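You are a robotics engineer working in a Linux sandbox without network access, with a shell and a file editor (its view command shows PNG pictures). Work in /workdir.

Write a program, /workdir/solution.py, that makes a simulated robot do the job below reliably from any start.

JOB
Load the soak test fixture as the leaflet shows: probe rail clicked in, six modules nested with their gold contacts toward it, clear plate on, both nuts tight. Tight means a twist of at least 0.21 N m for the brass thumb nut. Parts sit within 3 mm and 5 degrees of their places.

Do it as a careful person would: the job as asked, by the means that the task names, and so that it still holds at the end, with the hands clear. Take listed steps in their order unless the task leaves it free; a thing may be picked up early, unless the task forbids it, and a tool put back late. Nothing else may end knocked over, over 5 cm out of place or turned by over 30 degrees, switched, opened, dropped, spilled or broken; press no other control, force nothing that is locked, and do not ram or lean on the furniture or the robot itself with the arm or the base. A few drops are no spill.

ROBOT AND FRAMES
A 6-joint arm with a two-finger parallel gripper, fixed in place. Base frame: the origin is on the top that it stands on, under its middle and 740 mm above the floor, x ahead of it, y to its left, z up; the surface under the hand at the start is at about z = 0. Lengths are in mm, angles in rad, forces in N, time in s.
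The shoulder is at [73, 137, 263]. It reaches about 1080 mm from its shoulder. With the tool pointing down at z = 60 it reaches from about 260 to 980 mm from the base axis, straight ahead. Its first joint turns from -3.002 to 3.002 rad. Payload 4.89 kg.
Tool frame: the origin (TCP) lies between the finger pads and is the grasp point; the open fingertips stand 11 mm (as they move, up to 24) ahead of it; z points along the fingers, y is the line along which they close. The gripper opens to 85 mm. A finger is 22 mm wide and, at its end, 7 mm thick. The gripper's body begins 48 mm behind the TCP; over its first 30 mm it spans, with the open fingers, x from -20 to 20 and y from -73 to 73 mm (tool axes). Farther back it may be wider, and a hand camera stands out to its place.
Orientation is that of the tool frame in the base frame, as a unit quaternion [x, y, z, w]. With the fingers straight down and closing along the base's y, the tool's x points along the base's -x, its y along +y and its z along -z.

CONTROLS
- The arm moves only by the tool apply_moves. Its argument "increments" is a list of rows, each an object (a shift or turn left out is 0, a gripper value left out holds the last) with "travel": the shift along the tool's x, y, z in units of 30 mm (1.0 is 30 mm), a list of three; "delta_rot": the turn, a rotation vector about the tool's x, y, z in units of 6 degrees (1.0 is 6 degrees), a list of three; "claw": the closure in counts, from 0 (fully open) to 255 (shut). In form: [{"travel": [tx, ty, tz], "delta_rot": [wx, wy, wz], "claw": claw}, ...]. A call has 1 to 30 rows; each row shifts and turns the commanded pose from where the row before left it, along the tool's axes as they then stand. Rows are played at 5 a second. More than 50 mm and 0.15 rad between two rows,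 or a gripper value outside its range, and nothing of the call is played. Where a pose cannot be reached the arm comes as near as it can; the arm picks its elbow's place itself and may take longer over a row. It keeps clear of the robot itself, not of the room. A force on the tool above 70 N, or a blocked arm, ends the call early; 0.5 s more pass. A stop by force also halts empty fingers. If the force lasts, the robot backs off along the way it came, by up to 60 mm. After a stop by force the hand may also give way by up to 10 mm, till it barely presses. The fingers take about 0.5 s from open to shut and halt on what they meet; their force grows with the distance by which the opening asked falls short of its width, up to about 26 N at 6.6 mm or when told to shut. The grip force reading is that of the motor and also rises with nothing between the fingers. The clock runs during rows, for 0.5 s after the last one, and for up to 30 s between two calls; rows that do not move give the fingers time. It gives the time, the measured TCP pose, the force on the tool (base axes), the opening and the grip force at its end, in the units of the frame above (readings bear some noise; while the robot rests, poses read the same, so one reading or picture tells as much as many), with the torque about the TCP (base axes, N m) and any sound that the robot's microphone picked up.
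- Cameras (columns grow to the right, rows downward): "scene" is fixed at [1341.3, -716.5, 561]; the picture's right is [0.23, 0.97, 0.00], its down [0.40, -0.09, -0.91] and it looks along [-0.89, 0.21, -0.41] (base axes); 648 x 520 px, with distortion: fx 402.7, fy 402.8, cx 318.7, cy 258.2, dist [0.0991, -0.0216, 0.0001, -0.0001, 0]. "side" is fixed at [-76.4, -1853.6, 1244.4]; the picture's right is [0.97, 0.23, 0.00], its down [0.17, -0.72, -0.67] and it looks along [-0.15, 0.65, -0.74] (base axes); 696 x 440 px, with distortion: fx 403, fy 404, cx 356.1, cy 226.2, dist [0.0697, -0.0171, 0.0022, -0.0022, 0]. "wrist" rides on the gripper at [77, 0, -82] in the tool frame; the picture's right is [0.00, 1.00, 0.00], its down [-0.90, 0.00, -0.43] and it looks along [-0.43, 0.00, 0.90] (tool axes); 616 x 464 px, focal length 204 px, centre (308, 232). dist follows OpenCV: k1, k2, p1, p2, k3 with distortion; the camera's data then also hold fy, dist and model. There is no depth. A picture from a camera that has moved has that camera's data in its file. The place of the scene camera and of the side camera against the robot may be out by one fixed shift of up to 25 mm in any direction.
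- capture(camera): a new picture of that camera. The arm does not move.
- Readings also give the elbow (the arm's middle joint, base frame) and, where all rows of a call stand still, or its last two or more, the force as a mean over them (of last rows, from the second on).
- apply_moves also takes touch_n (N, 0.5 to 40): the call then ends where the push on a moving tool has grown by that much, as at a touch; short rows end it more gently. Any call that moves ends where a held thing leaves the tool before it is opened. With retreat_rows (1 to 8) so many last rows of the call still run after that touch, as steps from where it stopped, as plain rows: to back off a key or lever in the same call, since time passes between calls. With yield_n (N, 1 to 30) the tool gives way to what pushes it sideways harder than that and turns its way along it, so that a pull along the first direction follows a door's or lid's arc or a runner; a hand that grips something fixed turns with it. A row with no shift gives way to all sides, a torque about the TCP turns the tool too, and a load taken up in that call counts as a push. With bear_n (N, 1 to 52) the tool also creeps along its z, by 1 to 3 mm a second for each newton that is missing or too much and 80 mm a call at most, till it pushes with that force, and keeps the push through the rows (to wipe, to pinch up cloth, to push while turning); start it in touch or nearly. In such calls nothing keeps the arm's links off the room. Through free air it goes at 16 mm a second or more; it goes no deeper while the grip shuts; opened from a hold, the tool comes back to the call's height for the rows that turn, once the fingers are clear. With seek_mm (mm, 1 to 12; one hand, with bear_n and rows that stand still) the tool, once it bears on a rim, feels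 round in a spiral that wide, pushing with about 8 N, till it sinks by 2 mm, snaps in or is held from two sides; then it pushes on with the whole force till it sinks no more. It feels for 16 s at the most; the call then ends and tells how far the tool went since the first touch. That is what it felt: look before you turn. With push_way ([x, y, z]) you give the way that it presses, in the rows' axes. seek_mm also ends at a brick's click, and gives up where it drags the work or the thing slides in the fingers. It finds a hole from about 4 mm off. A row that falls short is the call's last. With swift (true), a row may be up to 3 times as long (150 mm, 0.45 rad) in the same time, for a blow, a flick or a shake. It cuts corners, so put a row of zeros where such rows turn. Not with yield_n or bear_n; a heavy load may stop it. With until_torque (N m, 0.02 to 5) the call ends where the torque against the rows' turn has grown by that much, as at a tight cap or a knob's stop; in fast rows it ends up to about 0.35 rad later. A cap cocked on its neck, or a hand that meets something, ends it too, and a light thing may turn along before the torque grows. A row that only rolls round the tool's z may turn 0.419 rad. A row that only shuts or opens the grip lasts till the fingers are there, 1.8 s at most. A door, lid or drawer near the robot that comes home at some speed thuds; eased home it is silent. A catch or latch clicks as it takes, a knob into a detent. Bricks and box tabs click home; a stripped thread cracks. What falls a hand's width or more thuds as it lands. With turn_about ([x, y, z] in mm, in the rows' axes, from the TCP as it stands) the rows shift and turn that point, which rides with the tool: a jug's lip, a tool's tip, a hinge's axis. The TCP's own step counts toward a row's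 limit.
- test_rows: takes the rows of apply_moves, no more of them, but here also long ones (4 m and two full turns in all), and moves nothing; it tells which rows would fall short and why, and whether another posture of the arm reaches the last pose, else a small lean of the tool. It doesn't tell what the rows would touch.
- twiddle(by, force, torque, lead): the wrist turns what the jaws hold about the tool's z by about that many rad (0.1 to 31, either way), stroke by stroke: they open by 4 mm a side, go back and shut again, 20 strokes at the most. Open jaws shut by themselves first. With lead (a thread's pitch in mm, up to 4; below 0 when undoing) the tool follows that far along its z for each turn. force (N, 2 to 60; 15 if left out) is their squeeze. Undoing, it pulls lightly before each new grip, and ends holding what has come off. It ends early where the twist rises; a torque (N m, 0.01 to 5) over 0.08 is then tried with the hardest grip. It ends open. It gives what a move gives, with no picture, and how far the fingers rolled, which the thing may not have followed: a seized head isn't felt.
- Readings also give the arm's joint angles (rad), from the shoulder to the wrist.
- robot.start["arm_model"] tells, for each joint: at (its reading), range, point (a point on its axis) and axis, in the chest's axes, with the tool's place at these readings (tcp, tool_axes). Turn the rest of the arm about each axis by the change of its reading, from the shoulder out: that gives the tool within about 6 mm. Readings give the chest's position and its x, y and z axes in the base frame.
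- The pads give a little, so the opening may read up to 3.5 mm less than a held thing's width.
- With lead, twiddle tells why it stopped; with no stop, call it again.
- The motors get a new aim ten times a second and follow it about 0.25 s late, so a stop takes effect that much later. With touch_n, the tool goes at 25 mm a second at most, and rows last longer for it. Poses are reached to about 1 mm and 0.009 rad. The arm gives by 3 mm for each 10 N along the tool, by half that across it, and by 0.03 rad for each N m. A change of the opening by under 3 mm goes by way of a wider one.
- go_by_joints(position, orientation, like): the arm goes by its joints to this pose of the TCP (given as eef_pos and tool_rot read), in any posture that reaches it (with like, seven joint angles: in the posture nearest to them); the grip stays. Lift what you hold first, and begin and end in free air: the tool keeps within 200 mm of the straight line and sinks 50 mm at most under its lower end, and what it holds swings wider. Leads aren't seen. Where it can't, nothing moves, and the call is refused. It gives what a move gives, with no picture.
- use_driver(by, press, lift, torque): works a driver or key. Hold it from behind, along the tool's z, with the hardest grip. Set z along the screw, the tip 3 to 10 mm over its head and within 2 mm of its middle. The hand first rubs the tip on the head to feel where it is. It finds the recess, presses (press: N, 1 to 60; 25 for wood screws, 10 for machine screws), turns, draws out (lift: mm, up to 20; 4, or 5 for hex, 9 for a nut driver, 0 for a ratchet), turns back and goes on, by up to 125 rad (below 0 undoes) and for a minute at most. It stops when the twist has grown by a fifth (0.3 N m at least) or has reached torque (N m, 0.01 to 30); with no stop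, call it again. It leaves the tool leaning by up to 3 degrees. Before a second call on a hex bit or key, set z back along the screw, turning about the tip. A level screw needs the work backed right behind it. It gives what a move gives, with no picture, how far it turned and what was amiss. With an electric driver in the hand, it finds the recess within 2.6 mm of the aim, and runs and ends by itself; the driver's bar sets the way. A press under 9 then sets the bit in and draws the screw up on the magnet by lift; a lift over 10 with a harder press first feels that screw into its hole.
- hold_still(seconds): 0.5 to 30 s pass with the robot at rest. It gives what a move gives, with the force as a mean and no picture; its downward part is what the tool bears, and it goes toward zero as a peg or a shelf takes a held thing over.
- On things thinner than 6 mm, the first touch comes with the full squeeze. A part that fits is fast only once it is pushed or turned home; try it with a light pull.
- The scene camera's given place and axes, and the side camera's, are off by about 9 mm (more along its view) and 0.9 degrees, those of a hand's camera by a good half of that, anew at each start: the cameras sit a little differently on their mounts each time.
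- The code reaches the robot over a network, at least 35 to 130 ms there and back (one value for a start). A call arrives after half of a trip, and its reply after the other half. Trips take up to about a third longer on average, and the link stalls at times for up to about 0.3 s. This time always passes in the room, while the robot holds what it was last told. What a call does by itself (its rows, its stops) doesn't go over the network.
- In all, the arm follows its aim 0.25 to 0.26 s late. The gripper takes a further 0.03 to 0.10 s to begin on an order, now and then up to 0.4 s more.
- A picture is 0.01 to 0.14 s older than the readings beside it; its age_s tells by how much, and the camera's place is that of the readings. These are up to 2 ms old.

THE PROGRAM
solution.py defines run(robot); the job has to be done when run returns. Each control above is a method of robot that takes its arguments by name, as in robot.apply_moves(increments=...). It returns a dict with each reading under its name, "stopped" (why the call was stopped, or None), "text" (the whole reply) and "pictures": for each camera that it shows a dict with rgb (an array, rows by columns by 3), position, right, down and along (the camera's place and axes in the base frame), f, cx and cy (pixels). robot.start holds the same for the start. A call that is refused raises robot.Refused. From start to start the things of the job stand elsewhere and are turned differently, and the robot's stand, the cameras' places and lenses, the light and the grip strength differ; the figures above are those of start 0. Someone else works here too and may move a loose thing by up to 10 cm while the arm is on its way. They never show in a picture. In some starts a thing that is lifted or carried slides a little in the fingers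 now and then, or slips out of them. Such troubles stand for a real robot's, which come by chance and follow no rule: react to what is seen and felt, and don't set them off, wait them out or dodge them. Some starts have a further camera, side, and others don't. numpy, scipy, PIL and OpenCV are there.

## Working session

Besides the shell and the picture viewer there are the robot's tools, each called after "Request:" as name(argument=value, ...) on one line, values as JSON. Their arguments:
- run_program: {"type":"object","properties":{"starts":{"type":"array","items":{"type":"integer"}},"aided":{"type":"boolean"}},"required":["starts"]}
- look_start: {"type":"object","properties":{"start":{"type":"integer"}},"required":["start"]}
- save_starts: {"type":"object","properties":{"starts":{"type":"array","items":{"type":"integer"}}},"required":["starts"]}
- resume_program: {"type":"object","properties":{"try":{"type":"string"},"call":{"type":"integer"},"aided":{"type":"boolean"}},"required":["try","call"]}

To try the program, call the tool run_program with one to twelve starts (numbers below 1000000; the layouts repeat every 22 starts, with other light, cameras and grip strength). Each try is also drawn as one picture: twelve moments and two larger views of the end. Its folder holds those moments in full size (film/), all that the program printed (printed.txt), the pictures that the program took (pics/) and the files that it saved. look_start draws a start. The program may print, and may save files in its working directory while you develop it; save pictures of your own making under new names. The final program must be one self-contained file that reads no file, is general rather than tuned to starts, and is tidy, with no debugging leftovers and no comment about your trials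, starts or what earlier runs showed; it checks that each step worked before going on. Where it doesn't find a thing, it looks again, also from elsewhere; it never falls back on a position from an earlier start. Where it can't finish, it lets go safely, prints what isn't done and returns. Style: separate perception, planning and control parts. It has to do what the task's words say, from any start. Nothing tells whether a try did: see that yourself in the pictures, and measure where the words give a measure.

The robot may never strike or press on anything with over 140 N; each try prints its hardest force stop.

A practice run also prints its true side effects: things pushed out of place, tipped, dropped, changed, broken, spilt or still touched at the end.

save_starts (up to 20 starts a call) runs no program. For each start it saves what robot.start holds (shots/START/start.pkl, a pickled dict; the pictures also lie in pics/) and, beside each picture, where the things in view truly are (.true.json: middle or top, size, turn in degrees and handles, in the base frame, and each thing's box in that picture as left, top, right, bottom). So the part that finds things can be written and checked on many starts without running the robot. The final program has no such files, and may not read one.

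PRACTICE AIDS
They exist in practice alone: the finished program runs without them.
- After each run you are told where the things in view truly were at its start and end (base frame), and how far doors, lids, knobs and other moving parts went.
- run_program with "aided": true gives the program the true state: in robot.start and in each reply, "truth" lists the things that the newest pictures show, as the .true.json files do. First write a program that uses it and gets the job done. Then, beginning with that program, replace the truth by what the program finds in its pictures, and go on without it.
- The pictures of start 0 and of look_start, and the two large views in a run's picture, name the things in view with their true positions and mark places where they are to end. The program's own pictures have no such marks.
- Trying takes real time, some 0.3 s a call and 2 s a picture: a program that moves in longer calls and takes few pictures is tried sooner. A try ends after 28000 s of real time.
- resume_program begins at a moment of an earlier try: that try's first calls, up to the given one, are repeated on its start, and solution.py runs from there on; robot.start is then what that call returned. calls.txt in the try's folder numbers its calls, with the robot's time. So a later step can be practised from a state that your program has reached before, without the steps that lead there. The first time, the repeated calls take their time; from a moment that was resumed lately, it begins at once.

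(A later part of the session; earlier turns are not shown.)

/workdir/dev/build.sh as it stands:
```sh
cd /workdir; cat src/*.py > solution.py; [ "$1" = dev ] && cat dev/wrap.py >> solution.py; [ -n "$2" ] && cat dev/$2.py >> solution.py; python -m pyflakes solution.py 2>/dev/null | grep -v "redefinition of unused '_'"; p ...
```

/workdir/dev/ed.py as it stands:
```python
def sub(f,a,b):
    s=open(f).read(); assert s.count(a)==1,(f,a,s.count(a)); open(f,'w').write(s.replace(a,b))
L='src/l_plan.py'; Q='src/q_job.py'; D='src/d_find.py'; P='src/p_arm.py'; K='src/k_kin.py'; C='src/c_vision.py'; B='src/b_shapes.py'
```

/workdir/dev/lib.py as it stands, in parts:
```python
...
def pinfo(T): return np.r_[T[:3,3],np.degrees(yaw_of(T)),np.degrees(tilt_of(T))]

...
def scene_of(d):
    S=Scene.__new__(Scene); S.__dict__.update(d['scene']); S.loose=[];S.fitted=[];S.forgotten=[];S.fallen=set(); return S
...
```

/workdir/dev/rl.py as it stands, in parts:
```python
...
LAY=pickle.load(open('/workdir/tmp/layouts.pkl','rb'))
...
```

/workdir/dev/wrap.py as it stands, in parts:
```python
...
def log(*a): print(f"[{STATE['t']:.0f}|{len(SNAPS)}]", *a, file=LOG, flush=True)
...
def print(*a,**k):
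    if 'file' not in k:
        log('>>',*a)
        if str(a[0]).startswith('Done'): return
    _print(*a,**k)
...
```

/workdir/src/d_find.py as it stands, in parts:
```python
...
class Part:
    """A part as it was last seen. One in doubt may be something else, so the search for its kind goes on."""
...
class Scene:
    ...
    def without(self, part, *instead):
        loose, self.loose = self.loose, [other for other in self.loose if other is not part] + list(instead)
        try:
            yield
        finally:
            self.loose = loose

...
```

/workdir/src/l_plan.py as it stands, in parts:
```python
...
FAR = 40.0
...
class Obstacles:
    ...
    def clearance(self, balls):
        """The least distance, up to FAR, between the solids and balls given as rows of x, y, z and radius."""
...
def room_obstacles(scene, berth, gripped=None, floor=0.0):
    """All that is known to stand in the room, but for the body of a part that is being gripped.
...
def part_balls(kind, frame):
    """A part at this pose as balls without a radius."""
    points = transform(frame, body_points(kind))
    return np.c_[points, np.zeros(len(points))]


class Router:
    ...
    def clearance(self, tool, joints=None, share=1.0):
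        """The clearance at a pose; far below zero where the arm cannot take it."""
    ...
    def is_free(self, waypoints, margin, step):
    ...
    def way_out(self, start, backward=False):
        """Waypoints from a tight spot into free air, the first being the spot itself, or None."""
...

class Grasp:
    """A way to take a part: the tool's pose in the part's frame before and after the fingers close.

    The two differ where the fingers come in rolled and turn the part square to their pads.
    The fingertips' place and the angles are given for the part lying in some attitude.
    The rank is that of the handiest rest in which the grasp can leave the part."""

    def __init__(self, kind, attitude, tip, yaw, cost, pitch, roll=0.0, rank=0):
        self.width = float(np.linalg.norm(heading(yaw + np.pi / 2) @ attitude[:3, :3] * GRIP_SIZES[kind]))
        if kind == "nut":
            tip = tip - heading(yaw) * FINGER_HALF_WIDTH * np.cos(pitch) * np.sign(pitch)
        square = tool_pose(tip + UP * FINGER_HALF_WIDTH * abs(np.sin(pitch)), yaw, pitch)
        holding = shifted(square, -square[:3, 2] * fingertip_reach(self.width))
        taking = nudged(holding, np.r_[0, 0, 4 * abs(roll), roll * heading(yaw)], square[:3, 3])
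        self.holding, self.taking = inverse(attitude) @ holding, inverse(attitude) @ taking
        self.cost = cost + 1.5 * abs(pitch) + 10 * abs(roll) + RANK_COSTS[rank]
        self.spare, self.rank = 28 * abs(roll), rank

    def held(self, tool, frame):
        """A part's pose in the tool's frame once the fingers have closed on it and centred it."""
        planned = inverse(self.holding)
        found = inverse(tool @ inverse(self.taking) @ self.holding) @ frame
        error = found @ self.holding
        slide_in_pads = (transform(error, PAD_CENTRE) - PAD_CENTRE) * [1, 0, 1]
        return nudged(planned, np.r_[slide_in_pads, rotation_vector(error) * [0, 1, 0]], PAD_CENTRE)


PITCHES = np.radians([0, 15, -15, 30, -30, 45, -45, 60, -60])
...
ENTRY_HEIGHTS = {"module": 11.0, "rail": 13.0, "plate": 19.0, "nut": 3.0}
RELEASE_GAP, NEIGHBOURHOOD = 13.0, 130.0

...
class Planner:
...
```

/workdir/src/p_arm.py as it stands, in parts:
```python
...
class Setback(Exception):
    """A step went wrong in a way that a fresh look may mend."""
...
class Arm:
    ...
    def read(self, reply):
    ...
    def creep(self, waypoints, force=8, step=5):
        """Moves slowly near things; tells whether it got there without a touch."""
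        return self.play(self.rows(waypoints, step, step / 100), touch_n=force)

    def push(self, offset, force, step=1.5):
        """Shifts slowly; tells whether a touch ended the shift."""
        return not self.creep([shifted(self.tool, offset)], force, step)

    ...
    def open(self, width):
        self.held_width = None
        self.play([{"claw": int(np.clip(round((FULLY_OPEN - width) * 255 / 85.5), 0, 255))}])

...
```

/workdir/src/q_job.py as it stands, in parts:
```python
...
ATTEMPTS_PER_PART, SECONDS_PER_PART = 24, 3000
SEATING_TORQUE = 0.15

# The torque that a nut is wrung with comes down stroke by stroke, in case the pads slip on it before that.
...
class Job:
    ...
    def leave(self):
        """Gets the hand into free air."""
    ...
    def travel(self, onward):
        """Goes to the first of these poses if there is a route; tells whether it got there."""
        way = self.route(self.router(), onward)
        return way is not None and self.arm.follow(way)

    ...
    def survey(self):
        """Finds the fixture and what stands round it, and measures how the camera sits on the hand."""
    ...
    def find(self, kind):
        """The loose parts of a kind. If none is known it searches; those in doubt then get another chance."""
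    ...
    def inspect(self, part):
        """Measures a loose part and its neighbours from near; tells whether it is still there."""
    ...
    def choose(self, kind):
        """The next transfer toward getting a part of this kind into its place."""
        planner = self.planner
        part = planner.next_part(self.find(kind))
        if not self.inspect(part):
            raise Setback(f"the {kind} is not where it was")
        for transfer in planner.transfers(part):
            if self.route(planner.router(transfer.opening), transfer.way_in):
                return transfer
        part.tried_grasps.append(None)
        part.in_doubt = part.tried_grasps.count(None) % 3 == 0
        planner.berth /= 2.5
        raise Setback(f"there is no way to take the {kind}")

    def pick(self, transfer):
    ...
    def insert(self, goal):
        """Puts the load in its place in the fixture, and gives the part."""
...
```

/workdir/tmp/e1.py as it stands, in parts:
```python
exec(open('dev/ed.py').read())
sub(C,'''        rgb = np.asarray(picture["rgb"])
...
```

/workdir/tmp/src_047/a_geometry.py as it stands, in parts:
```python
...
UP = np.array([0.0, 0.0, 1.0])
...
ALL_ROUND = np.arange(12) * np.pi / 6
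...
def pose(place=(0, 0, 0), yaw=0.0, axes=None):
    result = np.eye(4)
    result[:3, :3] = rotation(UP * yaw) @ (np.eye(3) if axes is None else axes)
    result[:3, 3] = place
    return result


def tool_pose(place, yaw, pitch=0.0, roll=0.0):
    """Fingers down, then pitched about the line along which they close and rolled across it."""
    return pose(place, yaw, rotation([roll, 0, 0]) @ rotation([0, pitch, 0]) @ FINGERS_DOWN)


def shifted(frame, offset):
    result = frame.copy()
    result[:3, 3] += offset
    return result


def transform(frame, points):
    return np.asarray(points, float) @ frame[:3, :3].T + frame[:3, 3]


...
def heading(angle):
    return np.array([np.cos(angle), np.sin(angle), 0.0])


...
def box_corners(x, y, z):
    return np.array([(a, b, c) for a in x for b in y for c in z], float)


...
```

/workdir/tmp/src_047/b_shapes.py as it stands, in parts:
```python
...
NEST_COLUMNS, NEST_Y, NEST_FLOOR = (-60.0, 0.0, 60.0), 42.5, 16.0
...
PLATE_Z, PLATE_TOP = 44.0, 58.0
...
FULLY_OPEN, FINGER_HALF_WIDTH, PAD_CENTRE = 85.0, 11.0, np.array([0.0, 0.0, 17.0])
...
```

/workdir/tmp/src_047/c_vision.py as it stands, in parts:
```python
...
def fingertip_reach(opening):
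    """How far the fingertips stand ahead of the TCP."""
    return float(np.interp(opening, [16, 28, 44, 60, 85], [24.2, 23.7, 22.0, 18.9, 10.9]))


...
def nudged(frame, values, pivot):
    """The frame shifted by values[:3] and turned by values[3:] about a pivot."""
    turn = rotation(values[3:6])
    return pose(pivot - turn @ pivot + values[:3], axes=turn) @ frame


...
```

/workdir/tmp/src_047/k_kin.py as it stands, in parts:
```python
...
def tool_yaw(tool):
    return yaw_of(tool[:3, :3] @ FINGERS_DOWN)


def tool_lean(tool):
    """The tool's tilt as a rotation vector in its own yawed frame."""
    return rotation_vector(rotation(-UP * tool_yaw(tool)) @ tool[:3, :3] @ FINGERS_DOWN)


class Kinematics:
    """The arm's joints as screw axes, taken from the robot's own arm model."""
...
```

Request:
run_program(starts=[197,198,199,200,201,202,203,204,205,206,207,208])

```text
start 197: the program ran to its end; ended at 1220 s after 670 calls; force stops 0; side effects: none; picture: runs/048_start197/film.png
truly, at the start (base frame, mm): silver sensor module middle [559.0, -343.0, 14.0], turned -169.0 degrees; silver sensor module middle [832.0, -201.0, 14.0], turned -3.0 degrees; silver sensor module middle [657.0, -442.0, 14.0], turned 2.0 degrees; silver sensor module middle [469.0, -407.0, 14.0], turned -123.0 degrees; silver sensor module middle [649.0, -116.0, 14.0], turned -57.0 degrees; silver sensor module middle [341.0, -433.0, 14.0], turned -18.0 degrees; clear hold-down plate middle [81.0, -287.0, 19.0], turned 178.0 degrees; white probe rail middle [110.0, -392.0, 13.0], turned -178.0 degrees; brass thumb nut middle [443.0, -143.0, 7.0], turned 79.0 degrees; brass thumb nut middle [499.0, -118.0, 7.0], turned 16.0 degrees; pink antistatic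 tray middle [717.0, -301.0, 5.0], turned 180.0 degrees
truly, at the end (base frame, mm): silver sensor module middle [440.0, -318.0, 30.0], turned -180.0 degrees; silver sensor module middle [440.0, -232.0, 30.0], turned -1.0 degrees; silver sensor module middle [380.0, -232.0, 30.0], turned 1.0 degrees; silver sensor module middle [321.0, -317.0, 30.0], turned -180.0 degrees; silver sensor module middle [320.0, -232.0, 30.0], turned -1.0 degrees; silver sensor module middle [380.0, -318.0, 30.0], turned 180.0 degrees; clear hold-down plate middle [380.0, -275.0, 63.0], turned 180.0 degrees; white probe rail middle [380.0, -275.0, 27.0], turned -180.0 degrees; brass thumb nut middle [264.0, -275.0, 65.0], turned 51.0 degrees; brass thumb nut middle [496.0, -275.0, 65.0], turned -15.0 degrees; leaflet middle [380.0, -579.0, 133.0], turned -180.0 degrees; pink antistatic tray middle [717.0, -301.0, 5.0], turned 180.0 degrees
Done: probe rail.
Done: module 1.
Done: module 2.
Done: module 3.
Done: module 4.
Trying again: the part slipped out of the fingers.
Done: module 5.
Done: module 6.
Trying again: the part slipped out of the fingers.
Done: clear plate.
Done: thumb nut 1.
Done: thumb nut 2.

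start 198: the program ran to its end; ended at 1237 s after 648 calls; force stops 0; side effects: none; picture: runs/048_start198/film.png
truly, at the start (base frame, mm): silver sensor module middle [373.0, 105.0, 18.0], turned 35.0 degrees; silver sensor module middle [247.0, -170.0, 14.0], turned -39.0 degrees; silver sensor module middle [659.0, -144.0, 14.0], turned 148.0 degrees; silver sensor module middle [212.0, -62.0, 14.0], turned -136.0 degrees; silver sensor module middle [325.0, -192.0, 14.0], turned 152.0 degrees; silver sensor module middle [370.0, -232.0, 14.0], turned -59.0 degrees; clear hold-down plate middle [540.0, -413.0, 19.0], turned -133.0 degrees; white probe rail middle [729.0, -303.0, 13.0], turned -18.0 degrees; brass thumb nut middle [381.0, -299.0, 7.0], turned -25.0 degrees; brass thumb nut middle [578.0, -29.0, 7.0], turned 157.0 degrees; leaflet middle [715.0, 43.0, 133.0], turned -44.0 degrees; pink antistatic tray middle [356.0, 94.0, 5.0], turned -36.0 degrees
truly, at the end (base frame, mm): silver sensor module middle [419.0, -160.0, 30.0], turned 135.0 degrees; silver sensor module middle [504.0, -245.0, 30.0], turned 135.0 degrees; silver sensor module middle [479.0, -101.0, 30.0], turned -45.0 degrees; silver sensor module middle [461.0, -204.0, 30.0], turned 135.0 degrees; silver sensor module middle [521.0, -144.0, 30.0], turned -45.0 degrees; silver sensor module middle [564.0, -186.0, 30.0], turned -45.0 degrees; clear hold-down plate middle [492.0, -174.0, 63.0], turned -45.0 degrees; white probe rail middle [491.0, -173.0, 27.0], turned -45.0 degrees; brass thumb nut middle [574.0, -255.0, 65.0], turned -60.0 degrees; brass thumb nut middle [409.0, -91.0, 65.0], turned 139.0 degrees; leaflet middle [715.0, 43.0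, 133.0], turned -44.0 degrees; pink antistatic tray middle [356.0, 94.0, 5.0], turned -36.0 degrees
Done: probe rail.
Done: module 1.
Done: module 2.
Done: module 3.
Done: module 4.
Done: module 5.
Done: module 6.
Done: clear plate.
Done: thumb nut 1.
Done: thumb nut 2.

start 199: the program ran to its end; ended at 1279 s after 606 calls; force stops 0; side effects: none; picture: runs/048_start199/film.png
truly, at the start (base frame, mm): silver sensor module middle [844.0, -385.0, 18.0], turned -128.0 degrees; silver sensor module middle [660.0, -118.0, 14.0], turned 54.0 degrees; silver sensor module middle [791.0, -117.0, 14.0], turned -135.0 degrees; silver sensor module middle [579.0, -107.0, 14.0], turned -128.0 degrees; silver sensor module middle [941.0, -386.0, 14.0], turned -140.0 degrees; silver sensor module middle [536.0, -444.0, 14.0], turned 33.0 degrees; clear hold-down plate middle [135.0, -271.0, 19.0], turned 179.0 degrees; white probe rail middle [307.0, -394.0, 13.0], turned -14.0 degrees; brass thumb nut middle [456.0, -170.0, 7.0], turned 27.0 degrees; brass thumb nut middle [520.0, -377.0, 7.0], turned 117.0 degrees
truly, at the end (base frame, mm): silver sensor module middle [480.0, -232.0, 30.0], turned 0.0 degrees; silver sensor module middle [540.0, -317.0, 30.0], turned 180.0 degrees; silver sensor module middle [420.0, -232.0, 30.0], turned 0.0 degrees; silver sensor module middle [480.0, -318.0, 30.0], turned -180.0 degrees; silver sensor module middle [540.0, -232.0, 30.0], turned 0.0 degrees; silver sensor module middle [420.0, -317.0, 30.0], turned 180.0 degrees; clear hold-down plate middle [480.0, -276.0, 63.0], turned 180.0 degrees; white probe rail middle [480.0, -275.0, 27.0], turned 0.0 degrees; brass thumb nut middle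 [364.0, -275.0, 65.0], turned -3.0 degrees; brass thumb nut middle [596.0, -275.0, 65.0], turned 89.0 degrees; leaflet middle [504.0, -583.0, 133.0], turned 180.0 degrees; pink antistatic tray middle [803.0, -340.0, 5.0], turned -175.0 degrees
Done: probe rail.
Done: module 1.
Done: module 2.
Done: module 3.
Done: module 4.
Done: module 5.
Done: module 6.
Done: clear plate.
Done: thumb nut 1.
Done: thumb nut 2.

start 200: the program ran to its end; ended at 1090 s after 527 calls; force stops 0; side effects: none; picture: runs/048_start200/film.png
truly, at the start (base frame, mm): silver sensor module middle [686.0, -440.0, 14.0], turned -23.0 degrees; silver sensor module middle [602.0, -94.0, 14.0], turned -66.0 degrees; silver sensor module middle [964.0, -290.0, 14.0], turned 40.0 degrees; silver sensor module middle [726.0, -120.0, 14.0], turned -3.0 degrees; silver sensor module middle [801.0, -372.0, 18.0], turned 144.0 degrees; silver sensor module middle [673.0, -331.0, 18.0], turned -179.0 degrees; clear hold-down plate middle [130.0, -267.0, 19.0], turned 175.0 degrees; white probe rail middle [169.0, -387.0, 13.0], turned -177.0 degrees; brass thumb nut middle [541.0, -109.0, 7.0], turned 2.0 degrees; brass thumb nut middle [755.0, -470.0, 7.0], turned 53.0 degrees; pink antistatic tray middle [765.0, -330.0, 5.0], turned -180.0 degrees
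truly, at the end (base frame, mm): silver sensor module middle [540.0, -317.0, 30.0], turned 180.0 degrees; silver sensor module middle [480.0, -317.0, 30.0], turned -180.0 degrees; silver sensor module middle [540.0, -233.0, 30.0], turned 0.0 degrees; silver sensor module middle [420.0, -232.0, 30.0], turned 0.0 degrees; silver sensor module middle [480.0, -233.0, 30.0], turned 0.0 degrees; silver sensor module middle [420.0, -318.0, 30.0], turned -180.0 degrees; clear hold-down plate middle [479.0, -274.0, 63.0], turned -180.0 degrees; white probe rail middle [480.0, -275.0, 27.0], turned -180.0 degrees; brass thumb nut middle [364.0, -275.0, 65.0], turned -27.0 degrees; brass thumb nut middle [596.0, -275.0, 65.0], turned 20.0 degrees; leaflet middle [480.0, -579.0, 133.0], turned -180.0 degrees; pink antistatic tray middle [765.0, -330.0, 5.0], turned -180.0 degrees
Done: probe rail.
Done: module 1.
Done: module 2.
Done: module 3.
Done: module 4.
Done: module 5.
Done: module 6.
Done: clear plate.
Done: thumb nut 1.
Done: thumb nut 2.

start 201: the program ran to its end; ended at 1247 s after 597 calls; force stops 0; side effects: none; picture: runs/048_start201/film.png
truly, at the start (base frame, mm): silver sensor module middle [841.0, -303.0, 18.0], turned -137.0 degrees; silver sensor module middle [936.0, -202.0, 14.0], turned 115.0 degrees; silver sensor module middle [792.0, -115.0, 14.0], turned -143.0 degrees; silver sensor module middle [598.0, -63.0, 14.0], turned 175.0 degrees; silver sensor module middle [670.0, -126.0, 14.0], turned 145.0 degrees; silver sensor module middle [740.0, -348.0, 18.0], turned -114.0 degrees; clear hold-down plate middle [128.0, -295.0, 19.0], turned -39.0 degrees; white probe rail middle [528.0, -414.0, 13.0], turned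 19.0 degrees; brass thumb nut middle [774.0, -474.0, 7.0], turned -145.0 degrees; brass thumb nut middle [549.0, -147.0, 7.0], turned -113.0 degrees; leaflet middle [480.0, -579.0, 133.0], turned -180.0 degrees
truly, at the end (base frame, mm): silver sensor module middle [480.0, -232.0, 30.0], turned 0.0 degrees; silver sensor module middle [540.0, -233.0, 30.0], turned 0.0 degrees; silver sensor module middle [420.0, -232.0, 30.0], turned 0.0 degrees; silver sensor module middle [480.0, -317.0, 30.0], turned -180.0 degrees; silver sensor module middle [420.0, -318.0, 30.0], turned 180.0 degrees; silver sensor module middle [540.0, -318.0, 30.0], turned 180.0 degrees; clear hold-down plate middle [481.0, -275.0, 63.0], turned 0.0 degrees; white probe rail middle [480.0, -275.0, 27.0], turned 0.0 degrees; brass thumb nut middle [596.0, -275.0, 65.0], turned -172.0 degrees; brass thumb nut middle [364.0, -275.0, 65.0], turned -137.0 degrees; leaflet middle [480.0, -579.0, 133.0], turned -180.0 degrees; pink antistatic tray middle [763.0, -333.0, 5.0], turned 177.0 degrees
Done: probe rail.
Done: module 1.
Done: module 2.
Done: module 3.
Done: module 4.
Done: module 5.
Done: module 6.
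Done: clear plate.
Done: thumb nut 1.
Done: thumb nut 2.

start 202: the program ran to its end; ended at 1051 s after 538 calls; force stops 0; side effects: none; picture: runs/048_start202/film.png
truly, at the start (base frame, mm): silver sensor module middle [778.0, -217.0, 14.0], turned 38.0 degrees; silver sensor module middle [677.0, -394.0, 18.0], turned 111.0 degrees; silver sensor module middle [543.0, -122.0, 14.0], turned 137.0 degrees; silver sensor module middle [847.0, -190.0, 14.0], turned -109.0 degrees; silver sensor module middle [823.0, -393.0, 18.0], turned 50.0 degrees; silver sensor module middle [619.0, -159.0, 14.0], turned 179.0 degrees; clear hold-down plate middle [154.0, -495.0, 19.0], turned -79.0 degrees; white probe rail middle [455.0, -408.0, 13.0], turned -20.0 degrees; brass thumb nut middle [432.0, -163.0, 7.0], turned -27.0 degrees; brass thumb nut middle [778.0, -123.0, 7.0], turned -71.0 degrees; pink antistatic tray middle [751.0, -356.0, 5.0], turned 172.0 degrees
truly, at the end (base frame, mm): silver sensor module middle [420.0, -233.0, 30.0], turned 0.0 degrees; silver sensor module middle [540.0, -318.0, 30.0], turned 180.0 degrees; silver sensor module middle [420.0, -318.0, 30.0], turned 180.0 degrees; silver sensor module middle [540.0, -233.0, 30.0], turned 0.0 degrees; silver sensor module middle [480.0, -233.0, 30.0], turned 0.0 degrees; silver sensor module middle [481.0, -318.0, 30.0], turned -180.0 degrees; clear hold-down plate middle [480.0, -276.0, 63.0], turned 0.0 degrees; white probe rail middle [480.0, -275.0, 27.0], turned 0.0 degrees; brass thumb nut middle [364.0, -275.0, 65.0], turned -48.0 degrees; brass thumb nut middle [596.0, -275.0, 65.0], turned -108.0 degrees; leaflet middle [480.0, -579.0, 133.0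], turned -180.0 degrees; pink antistatic tray middle [751.0, -356.0, 5.0], turned 172.0 degrees
Done: probe rail.
Done: module 1.
Done: module 2.
Done: module 3.
Done: module 4.
Done: module 5.
Done: module 6.
Done: clear plate.
Done: thumb nut 1.
Done: thumb nut 2.

start 203: the program ran to its end; ended at 1297 s after 671 calls; force stops 0; side effects: none; picture: runs/048_start203/film.png
truly, at the start (base frame, mm): silver sensor module middle [825.0, -455.0, 14.0], turned 57.0 degrees; silver sensor module middle [547.0, -99.0, 14.0], turned -124.0 degrees; silver sensor module middle [742.0, -470.0, 14.0], turned 93.0 degrees; silver sensor module middle [758.0, -165.0, 14.0], turned -119.0 degrees; silver sensor module middle [936.0, -222.0, 14.0], turned 115.0 degrees; silver sensor module middle [561.0, -421.0, 14.0], turned -170.0 degrees; clear hold-down plate middle [182.0, -291.0, 19.0], turned -178.0 degrees; white probe rail middle [133.0, -486.0, 13.0], turned 57.0 degrees; brass thumb nut middle [412.0, -110.0, 7.0], turned -121.0 degrees; brass thumb nut middle [712.0, -102.0, 7.0], turned -141.0 degrees; leaflet middle [480.0, -579.0, 133.0], turned -180.0 degrees
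truly, at the end (base frame, mm): silver sensor module middle [480.0, -233.0, 30.0], turned 0.0 degrees; silver sensor module middle [480.0, -317.0, 30.0], turned 180.0 degrees; silver sensor module middle [420.0, -233.0, 30.0], turned 0.0 degrees; silver sensor module middle [540.0, -317.0, 30.0], turned 179.0 degrees; silver sensor module middle [540.0, -232.0, 30.0], turned 0.0 degrees; silver sensor module middle [421.0, -317.0, 30.0], turned -180.0 degrees; clear hold-down plate middle [480.0, -274.0, 63.0], turned 180.0 degrees; white probe rail middle [480.0, -275.0, 27.0], turned 0.0 degrees; brass thumb nut middle [364.0, -275.0, 65.0], turned -153.0 degrees; brass thumb nut middle [596.0, -275.0, 65.0], turned 176.0 degrees; leaflet middle [480.0, -579.0, 133.0], turned -180.0 degrees; pink antistatic tray middle [765.0, -330.0, 5.0], turned -180.0 degrees
Done: probe rail.
Done: module 1.
Done: module 2.
Done: module 3.
Done: module 4.
Done: module 5.
Trying again: the module has been moved.
Done: module 6.
Done: clear plate.
Trying again: the part slipped out of the fingers.
Done: thumb nut 1.
Done: thumb nut 2.

start 204: the program ran to its end; ended at 1031 s after 515 calls; force stops 1, the hardest at 70 N; side effects: none; picture: runs/048_start204/film.png
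truly, at the start (base frame, mm): silver sensor module middle [785.0, -274.0, 18.0], turned 4.0 degrees; silver sensor module middle [841.0, -374.0, 18.0], turned 110.0 degrees; silver sensor module middle [706.0, -285.0, 18.0], turned 140.0 degrees; silver sensor module middle [822.0, -127.0, 14.0], turned -55.0 degrees; silver sensor module middle [589.0, -405.0, 14.0], turned -33.0 degrees; silver sensor module middle [586.0, -112.0, 14.0], turned -83.0 degrees; clear hold-down plate middle [171.0, -265.0, 19.0], turned 179.0 degrees; white probe rail middle [270.0, -404.0, 13.0], turned 7.0 degrees; brass thumb nut middle [674.0, -196.0, 7.0], turned 13.0 degrees; brass thumb nut middle [505.0, -129.0, 7.0], turned -40.0 degrees; leaflet middle [483.0, -568.0, 133.0], turned -177.0 degrees
truly, at the end (base frame, mm): silver sensor module middle [420.0, -232.0, 30.0], turned 0.0 degrees; silver sensor module middle [540.0, -232.0, 30.0], turned 0.0 degrees; silver sensor module middle [540.0, -317.0, 30.0], turned 180.0 degrees; silver sensor module middle [480.0, -233.0, 30.0], turned 0.0 degrees; silver sensor module middle [421.0, -318.0, 30.0], turned -180.0 degrees; silver sensor module middle [480.0, -317.0, 30.0], turned 179.0 degrees; clear hold-down plate middle [481.0, -275.0, 63.0], turned -180.0 degrees; white probe rail middle [480.0, -275.0, 27.0], turned 0.0 degrees; brass thumb nut middle [596.0, -275.0, 65.0], turned -1.0 degrees; brass thumb nut middle [364.0, -275.0, 65.0], turned -55.0 degrees; leaflet middle [483.0, -568.0, 133.0], turned -177.0 degrees; pink antistatic tray middle [765.0, -330.0, 5.0], turned -180.0 degrees
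Done: probe rail.
Done: module 1.
Done: module 2.
Done: module 3.
Done: module 4.
Done: module 5.
Done: module 6.
Done: clear plate.
Done: thumb nut 1.
Done: thumb nut 2.

start 205: the program ran to its end; ended at 1241 s after 656 calls; force stops 0; side effects: none; picture: runs/048_start205/film.png
truly, at the start (base frame, mm): silver sensor module middle [781.0, 12.0, 18.0], turned 126.0 degrees; silver sensor module middle [922.0, -38.0, 14.0], turned 68.0 degrees; silver sensor module middle [673.0, 188.0, 14.0], turned -69.0 degrees; silver sensor module middle [757.0, -114.0, 14.0], turned 119.0 degrees; silver sensor module middle [563.0, 347.0, 14.0], turned 83.0 degrees; silver sensor module middle [758.0, 185.0, 14.0], turned 114.0 degrees; clear hold-down plate middle [227.0, 240.0, 19.0], turned -164.0 degrees; white probe rail middle [186.0, -99.0, 13.0], turned -97.0 degrees; brass thumb nut middle [588.0, -25.0, 7.0], turned 65.0 degrees; brass thumb nut middle [776.0, 257.0, 7.0], turned 80.0 degrees
truly, at the end (base frame, mm): silver sensor module middle [419.0, 168.0, 30.0], turned 0.0 degrees; silver sensor module middle [480.0, 168.0, 30.0], turned 1.0 degrees; silver sensor module middle [420.0, 82.0, 30.0], turned 180.0 degrees; silver sensor module middle [540.0, 168.0, 30.0], turned 0.0 degrees; silver sensor module middle [480.0, 83.0, 30.0], turned 180.0 degrees; silver sensor module middle [540.0, 83.0, 30.0], turned -180.0 degrees; clear hold-down plate middle [480.0, 125.0, 63.0], turned 180.0 degrees; white probe rail middle [480.0, 125.0, 27.0], turned 0.0 degrees; brass thumb nut middle [596.0, 125.0, 65.0], turned 76.0 degrees; brass thumb nut middle [364.0, 125.0, 65.0], turned 58.0 degrees; leaflet middle [489.0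, -167.0, 133.0], turned 177.0 degrees; pink antistatic tray middle [767.0, 62.0, 5.0], turned -178.0 degrees
Done: probe rail.
Done: module 1.
Done: module 2.
Done: module 3.
Done: module 4.
Done: module 5.
Done: module 6.
Done: clear plate.
Done: thumb nut 1.
Done: thumb nut 2.

start 206: the program ran to its end; ended at 1357 s after 649 calls; force stops 0; side effects: none; picture: runs/048_start206/film.png
truly, at the start (base frame, mm): silver sensor module middle [492.0, -422.0, 14.0], turned 161.0 degrees; silver sensor module middle [861.0, -495.0, 14.0], turned -66.0 degrees; silver sensor module middle [424.0, -135.0, 14.0], turned -18.0 degrees; silver sensor module middle [922.0, -357.0, 14.0], turned -44.0 degrees; silver sensor module middle [954.0, -164.0, 14.0], turned 167.0 degrees; silver sensor module middle [388.0, -403.0, 14.0], turned 137.0 degrees; clear hold-down plate middle [144.0, -291.0, 19.0], turned 180.0 degrees; white probe rail middle [118.0, -437.0, 13.0], turned 11.0 degrees; brass thumb nut middle [574.0, -416.0, 7.0], turned 136.0 degrees; brass thumb nut middle [607.0, -115.0, 7.0], turned -60.0 degrees
truly, at the end (base frame, mm): silver sensor module middle [420.0, -317.0, 30.0], turned -180.0 degrees; silver sensor module middle [540.0, -233.0, 30.0], turned 0.0 degrees; silver sensor module middle [480.0, -318.0, 30.0], turned 180.0 degrees; silver sensor module middle [420.0, -232.0, 30.0], turned 0.0 degrees; silver sensor module middle [480.0, -233.0, 30.0], turned 0.0 degrees; silver sensor module middle [540.0, -318.0, 30.0], turned -180.0 degrees; clear hold-down plate middle [479.0, -276.0, 63.0], turned 180.0 degrees; white probe rail middle [480.0, -275.0, 27.0], turned 0.0 degrees; brass thumb nut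 middle [364.0, -275.0, 65.0], turned 110.0 degrees; brass thumb nut middle [596.0, -275.0, 65.0], turned -87.0 degrees; leaflet middle [462.0, -578.0, 133.0], turned -177.0 degrees; pink antistatic tray middle [765.0, -330.0, 5.0], turned 180.0 degrees
Done: probe rail.
Done: module 1.
Done: module 2.
Done: module 3.
Done: module 4.
Done: module 5.
Done: module 6.
Done: clear plate.
Done: thumb nut 1.
Done: thumb nut 2.

start 207: the program ran to its end; ended at 1095 s after 601 calls; force stops 0; side effects: none; picture: runs/048_start207/film.png
truly, at the start (base frame, mm): silver sensor module middle [810.0, -178.0, 14.0], turned 173.0 degrees; silver sensor module middle [817.0, -344.0, 18.0], turned -120.0 degrees; silver sensor module middle [808.0, -266.0, 18.0], turned 177.0 degrees; silver sensor module middle [684.0, -12.0, 14.0], turned -28.0 degrees; silver sensor module middle [726.0, -270.0, 18.0], turned 89.0 degrees; silver sensor module middle [776.0, -497.0, 14.0], turned 11.0 degrees; clear hold-down plate middle [246.0, -239.0, 19.0], turned 100.0 degrees; white probe rail middle [287.0, -434.0, 13.0], turned 178.0 degrees; brass thumb nut middle [558.0, -84.0, 7.0], turned 4.0 degrees; brass thumb nut middle [576.0, -420.0, 7.0], turned 63.0 degrees; pink antistatic tray middle [782.0, -321.0, 5.0], turned 177.0 degrees
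truly, at the end (base frame, mm): silver sensor module middle [421.0, -233.0, 30.0], turned 0.0 degrees; silver sensor module middle [540.0, -317.0, 30.0], turned -180.0 degrees; silver sensor module middle [481.0, -317.0, 30.0], turned -180.0 degrees; silver sensor module middle [480.0, -233.0, 30.0], turned 0.0 degrees; silver sensor module middle [420.0, -318.0, 30.0], turned 180.0 degrees; silver sensor module middle [541.0, -233.0, 30.0], turned 0.0 degrees; clear hold-down plate middle [480.0, -275.0, 63.0], turned -180.0 degrees; white probe rail middle [480.0, -275.0, 27.0], turned -180.0 degrees; brass thumb nut middle [596.0, -275.0, 65.0], turned -21.0 degrees; brass thumb nut middle [364.0, -275.0, 65.0], turned 44.0 degrees; leaflet middle [480.0, -579.0, 133.0], turned -180.0 degrees; pink antistatic tray middle [782.0, -321.0, 5.0], turned 177.0 degrees
Done: probe rail.
Done: module 1.
Done: module 2.
Trying again: the module has been moved.
Done: module 3.
Trying again: the part slipped out of the fingers.
Done: module 4.
Done: module 5.
Done: module 6.
Trying again: the part slipped out of the fingers.
Done: clear plate.
Done: thumb nut 1.
Done: thumb nut 2.

start 208: the program ran to its end; ended at 1155 s after 580 calls; force stops 0; side effects: none; picture: runs/048_start208/film.png
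truly, at the start (base frame, mm): silver sensor module middle [873.0, -138.0, 14.0], turned -1.0 degrees; silver sensor module middle [595.0, -96.0, 14.0], turned 54.0 degrees; silver sensor module middle [671.0, -200.0, 14.0], turned -4.0 degrees; silver sensor module middle [805.0, -72.0, 14.0], turned 111.0 degrees; silver sensor module middle [588.0, -401.0, 14.0], turned -29.0 degrees; silver sensor module middle [817.0, -276.0, 18.0], turned -14.0 degrees; clear hold-down plate middle [167.0, -253.0, 19.0], turned 179.0 degrees; white probe rail middle [220.0, -376.0, 13.0], turned -177.0 degrees; brass thumb nut middle [441.0, -115.0, 7.0], turned -141.0 degrees; brass thumb nut middle [930.0, -341.0, 7.0], turned -160.0 degrees; leaflet middle [475.0, -568.0, 133.0], turned 175.0 degrees; pink antistatic tray middle [765.0, -330.0, 5.0], turned -180.0 degrees
truly, at the end (base frame, mm): silver sensor module middle [541.0, -232.0, 30.0], turned 0.0 degrees; silver sensor module middle [540.0, -317.0, 30.0], turned -180.0 degrees; silver sensor module middle [481.0, -317.0, 30.0], turned -180.0 degrees; silver sensor module middle [480.0, -232.0, 30.0], turned 0.0 degrees; silver sensor module middle [420.0, -317.0, 30.0], turned -180.0 degrees; silver sensor module middle [420.0, -233.0, 30.0], turned 0.0 degrees; clear hold-down plate middle [481.0, -274.0, 63.0], turned 180.0 degrees; white probe rail middle [480.0, -275.0, 27.0], turned -180.0 degrees; brass thumb nut middle [364.0, -275.0, 65.0], turned -165.0 degrees; brass thumb nut middle [596.0, -275.0, 65.0], turned -126.0 degrees; leaflet middle [475.0, -568.0, 133.0], turned 175.0 degrees; pink antistatic tray middle [765.0, -330.0, 5.0], turned -180.0 degrees
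Done: probe rail.
Trying again: the fingers missed the module.
Done: module 1.
Done: module 2.
Done: module 3.
Done: module 4.
Done: module 5.
Done: module 6.
Done: clear plate.
Done: thumb nut 1.
Done: thumb nut 2.
```

```bash
cd /workdir && cp solution.py tmp/solution_048.py && cp -r src tmp/src_048 && wc -l tmp/mv.txt && grep FAIL tmp/mv.txt | cut -c1-100; grep -c plate tmp/mv.txt; grep -n -i "force\|stop" runs/048_start204/calls.txt | head; grep -n "twiddle" runs/048_start204/calls.txt | xargs
```

```text
219 tmp/mv.txt
1 L1 plate x x FAIL:plate[  47. -246.  179.]F[-433.   29.  179.] 3s
10 L10 plate x x FAIL:plate[ 102. -189.  179.]F[-378.   83.  179.] 3s
21 L21 plate x x FAIL:plate[  91. -188.  178.]F[-289.   87.  178.] 3s
29 L7 rail x x FAIL:rail[ 138. -120.  -97.]F[-342. -245.  -97.] 4s
32 L10 plate x x FAIL:plate[ 123. -200.  179.]F[-357.   73.  179.] 123s
43 L21 plate x x FAIL:plate[  81. -208.  178.]F[-299.   67.  178.] 3s
51 L7 rail x x FAIL:rail[133. -18. -97.]F[-347. -143.  -97.] 4s
57 L13 plate x x FAIL:plate[  97. -229.  178.]F[-383.   45.  178.] 4s
65 L21 plate x x FAIL:plate[  79. -218.  178.]F[-301.   57.  178.] 3s
67 L1 plate x x FAIL:plate[  83. -231.  179.]F[-397.   44.  179.] 3s
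72 L6 plate x x FAIL:plate[ 122. -194.  179.]F[-357.   82.  179.] 120s
73 L7 rail x x FAIL:rail[147. -35. -97.]F[-333. -161.  -97.] 4s
77 L11 plate x x FAIL:plate[ 106. -213. -176.]F[-374.   62. -176.] 16s
90 L2 plate x x FAIL:plate[  56. -251.  175.]F[-424.   23.  175.] 3s
95 L7 rail x x FAIL:rail[132. -71. -97.]F[-348. -196.  -97.] 4s
109 L21 plate x x FAIL:plate[  21. -223.  178.]F[-359.   52.  178.] 3s
110
388:388 636.1 s twiddle 392:392 696.6 s twiddle 397:397 711.9 s twiddle 400:400 731.3 s twiddle 464:464 871.4 s twiddle 467:467 932.7 s twiddle 470:470 960.5 s twiddle
```

View /workdir/runs/048_start204/film.png

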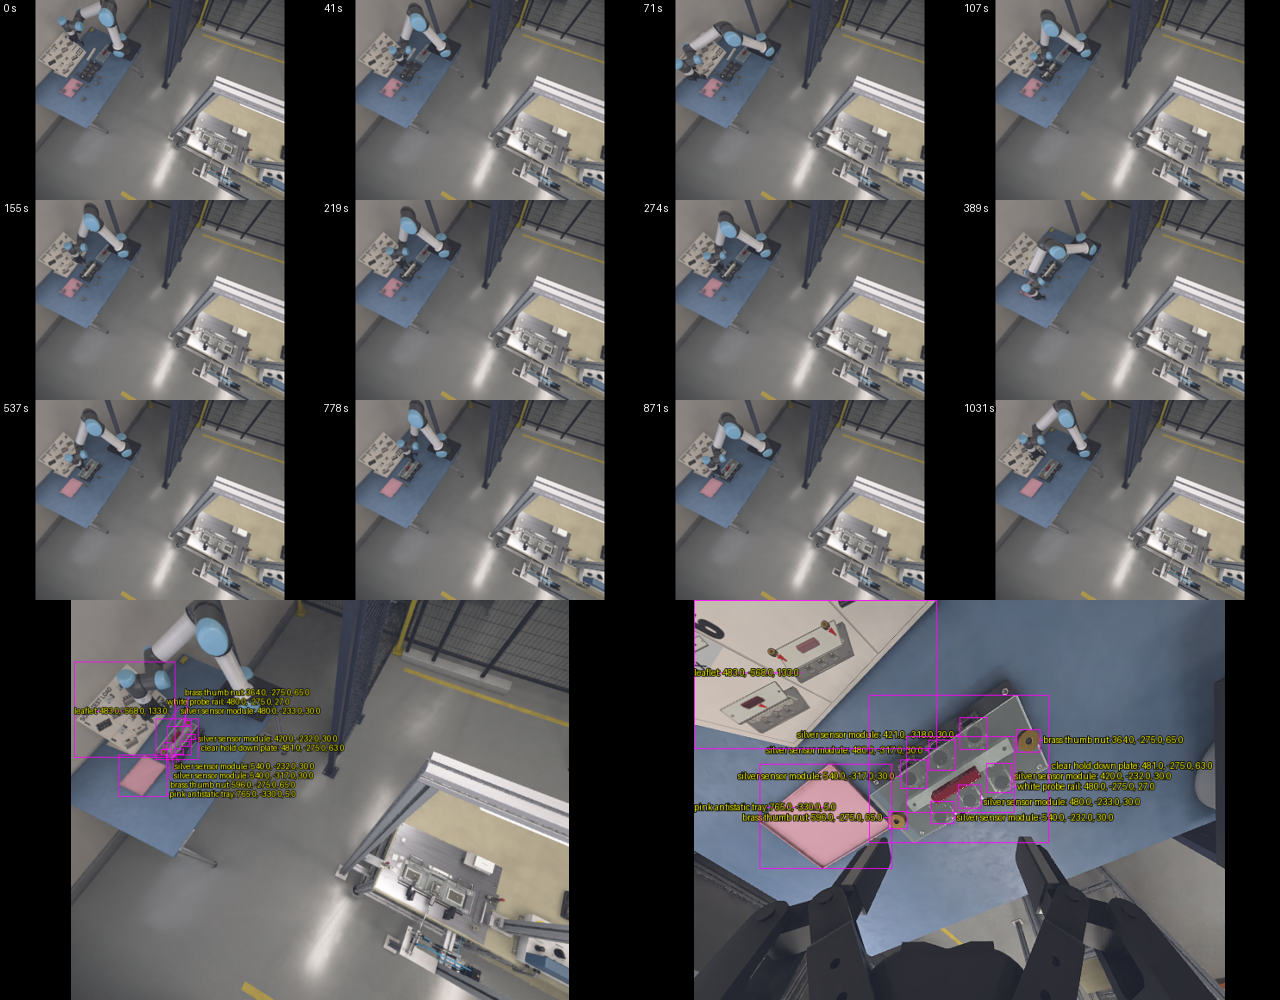

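```bash
cd /workdir && export OMP_NUM_THREADS=1 OPENBLAS_NUM_THREADS=1 && python - <<'E'
exec(open('dev/ed.py').read())
s=open(L).read().rstrip('\n')
s+='''

    def drags(self, plate):
        """Ways to draw a plate toward open bench with the shut fingertips on its top, each as a way in and a shift."""
        def headroom(shift):
            return obstacles.clearance(np.array([[*(plate.place + shift)[:2], 80, 80]]))

        with self.scene.without(plate):
            obstacles, sliding = room_obstacles(self.scene, self.berth, floor=-FAR), self.router(0)
        shifts = [shift for shift in (DRAG_LENGTH * heading(angle) for angle in ALL_ROUND)
                  if headroom(shift) > headroom(0) + 15
                  and obstacles.clearance(part_balls(plate.kind, shifted(plate.frame, shift))) > 5]
        pads = transform(plate.frame, box_corners((0, -60, 60), (-NEST_Y, NEST_Y), [PLATE_TOP - PLATE_Z + 6]))
        router = self.router(0)
        for shift, pad in itertools.product(sorted(shifts, key=headroom, reverse=True), pads):
            for pitch, yaw in itertools.product(PITCHES[:7], ALL_ROUND):
                tool = tool_at_tip(pad, yaw, pitch, 0)
                if router.clearance(tool) > 4 and sliding.is_free([tool, shifted(tool, shift)], 4, 8):
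                    way = router.way_out(tool, backward=True)
                    if way:
                        yield way[::-1], shift
'''
open(L,'w').write(s)
sub(L,'RELEASE_GAP, NEIGHBOURHOOD = 13.0, 130.0','RELEASE_GAP, NEIGHBOURHOOD, DRAG_LENGTH = 13.0, 130.0, 70.0')
sub(L,'''class Grasp:
''','''def tool_at_tip(tip, yaw, pitch, opening):
    """The tool's pose with the middle of its fingertips over a place, and their lower corners at its height."""
    tool = tool_pose(tip + UP * FINGER_HALF_WIDTH * abs(np.sin(pitch)), yaw, pitch)
    return shifted(tool, -tool[:3, 2] * fingertip_reach(opening))


class Grasp:
''')
sub(L,'''        square = tool_pose(tip + UP * FINGER_HALF_WIDTH * abs(np.sin(pitch)), yaw, pitch)
        holding = shifted(square, -square[:3, 2] * fingertip_reach(self.width))
        taking = nudged(holding, np.r_[0, 0, 4 * abs(roll), roll * heading(yaw)], square[:3, 3])
''','''        holding = tool_at_tip(tip, yaw, pitch, self.width)
        fingertips = transform(holding, UP * fingertip_reach(self.width))
        taking = nudged(holding, np.r_[0, 0, 4 * abs(roll), roll * heading(yaw)], fingertips)
''')
sub(Q,'''        part.in_doubt = part.tried_grasps.count(None) % 3 == 0
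        planner.berth /= 2.5
        raise Setback(f"there is no way to take the {kind}")
''','''        dragged = kind == "plate" and part.stands and self.drag(part)
        if not dragged:
            part.in_doubt = part.tried_grasps.count(None) % 3 == 0
            planner.berth /= 2.5
        raise Setback(f"there was no way to take the {kind}")

    def drag(self, plate):
        """Draws the plate out of a corner where its handle is out of reach; tells whether there was a way to."""
        arm = self.arm
        arm.open(0)
        for way, shift in itertools.islice(self.planner.drags(plate), 30):
            if self.travel(way + [shifted(way[-1], shift)]):
                if arm.creep(way[1:], force=6, step=4) and arm.push(-UP * 14, DRAG_PRESS, step=1):
                    arm.push(shift, 2.5 * DRAG_PRESS, step=3)
                    arm.creep([shifted(arm.tool, UP * 8)], force=25)
                return True
        return False
''')
sub(Q,'SEATING_TORQUE = 0.15\n','DRAG_PRESS, SEATING_TORQUE = 12.0, 0.15\n')
E
cat > dev/dragtest.py <<'E'

def _run(robot):
    job=Job(robot); job.survey()
    Planner.drags_=Planner.drags
    p=job.find('plate')[0]; job.inspect(p); before=p.frame
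    log('drag',job.drag(p)); job.leave(); job.inspect(p); p=job.find('plate')[0]
    print(pinfo(before),pinfo(p.frame))
E
bash dev/build.sh dev dragtest; awk 'length>120' src/*.py
cat > tmp/dg.py <<'E'
import sys; sys.path.insert(0,'/workdir/dev')
from rl import *
for b,x,y,a in ((1,81,-287,178),(2,130,-267,175),(10,167,-253,179),(1,47,-246,179),(10,102,-189,179),(21,91,-188,178),(10,123,-200,179),(13,97,-229,178),(21,21,-223,178)):
    l=LAY[b]; S=scene_of(l); K=Kinematics(l['start']); S.loose=[Part(*p) for p in l['parts'] if p[0]=='nut']; p=Part('plate',pose((x,y,0),np.radians(a))); S.loose.append(p)
    t=time.time(); r=next(Planner(K,S).drags(p),None)
    print(b,x,y,r and (r[0][-1][:3,3],np.degrees(tool_yaw(r[0][-1])).round(),np.degrees(tool_lean(r[0][-1])),r[1]),round(time.time()-t,1))
E
python tmp/dg.py
```

```text
2287 solution.py
1 81 -287 (array([  88.53, -255.  ,   46.46]), np.float64(-60.0), array([ 0., 30.,  0.]), array([-35.  , -60.62,   0.  ])) 0.1
2 130 -267 (array([ 139.75, -235.14,   46.46]), np.float64(-60.0), array([ 0., 30.,  0.]), array([ -0., -70.,   0.])) 0.1
10 167 -253 (array([ 179.84, -210.51,   46.46]), np.float64(0.0), array([ 0., 30.,  0.]), array([ -0., -70.,   0.])) 0.1
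1 47 -246 (array([  58.36, -288.49,   46.46]), np.float64(0.0), array([ 0., 30.,  0.]), array([ -0., -70.,   0.])) 0.1
10 102 -189 (array([ 107.31, -241.97,   46.46]), np.float64(-60.0), array([ 0., 30.,  0.]), array([ -0., -70.,   0.])) 0.2
21 91 -188 (array([  95.57, -240.95,   46.46]), np.float64(-60.0), array([ 0., 30.,  0.]), array([ -0., -70.,   0.])) 0.2
10 123 -200 (array([ 122.26, -254.59,   46.46]), np.float64(-90.0), array([ 0., 30., -0.]), array([ -0., -70.,   0.])) 0.2
13 97 -229 (array([  95.52, -283.57,   46.46]), np.float64(-90.0), array([ 0., 30., -0.]), array([ -0., -70.,   0.])) 0.2
21 21 -223 (array([  28.07, -280.29,   44.89]), np.float64(-60.0), array([ 0., 45., -0.]), array([ -0., -70.,   0.])) 0.2
```

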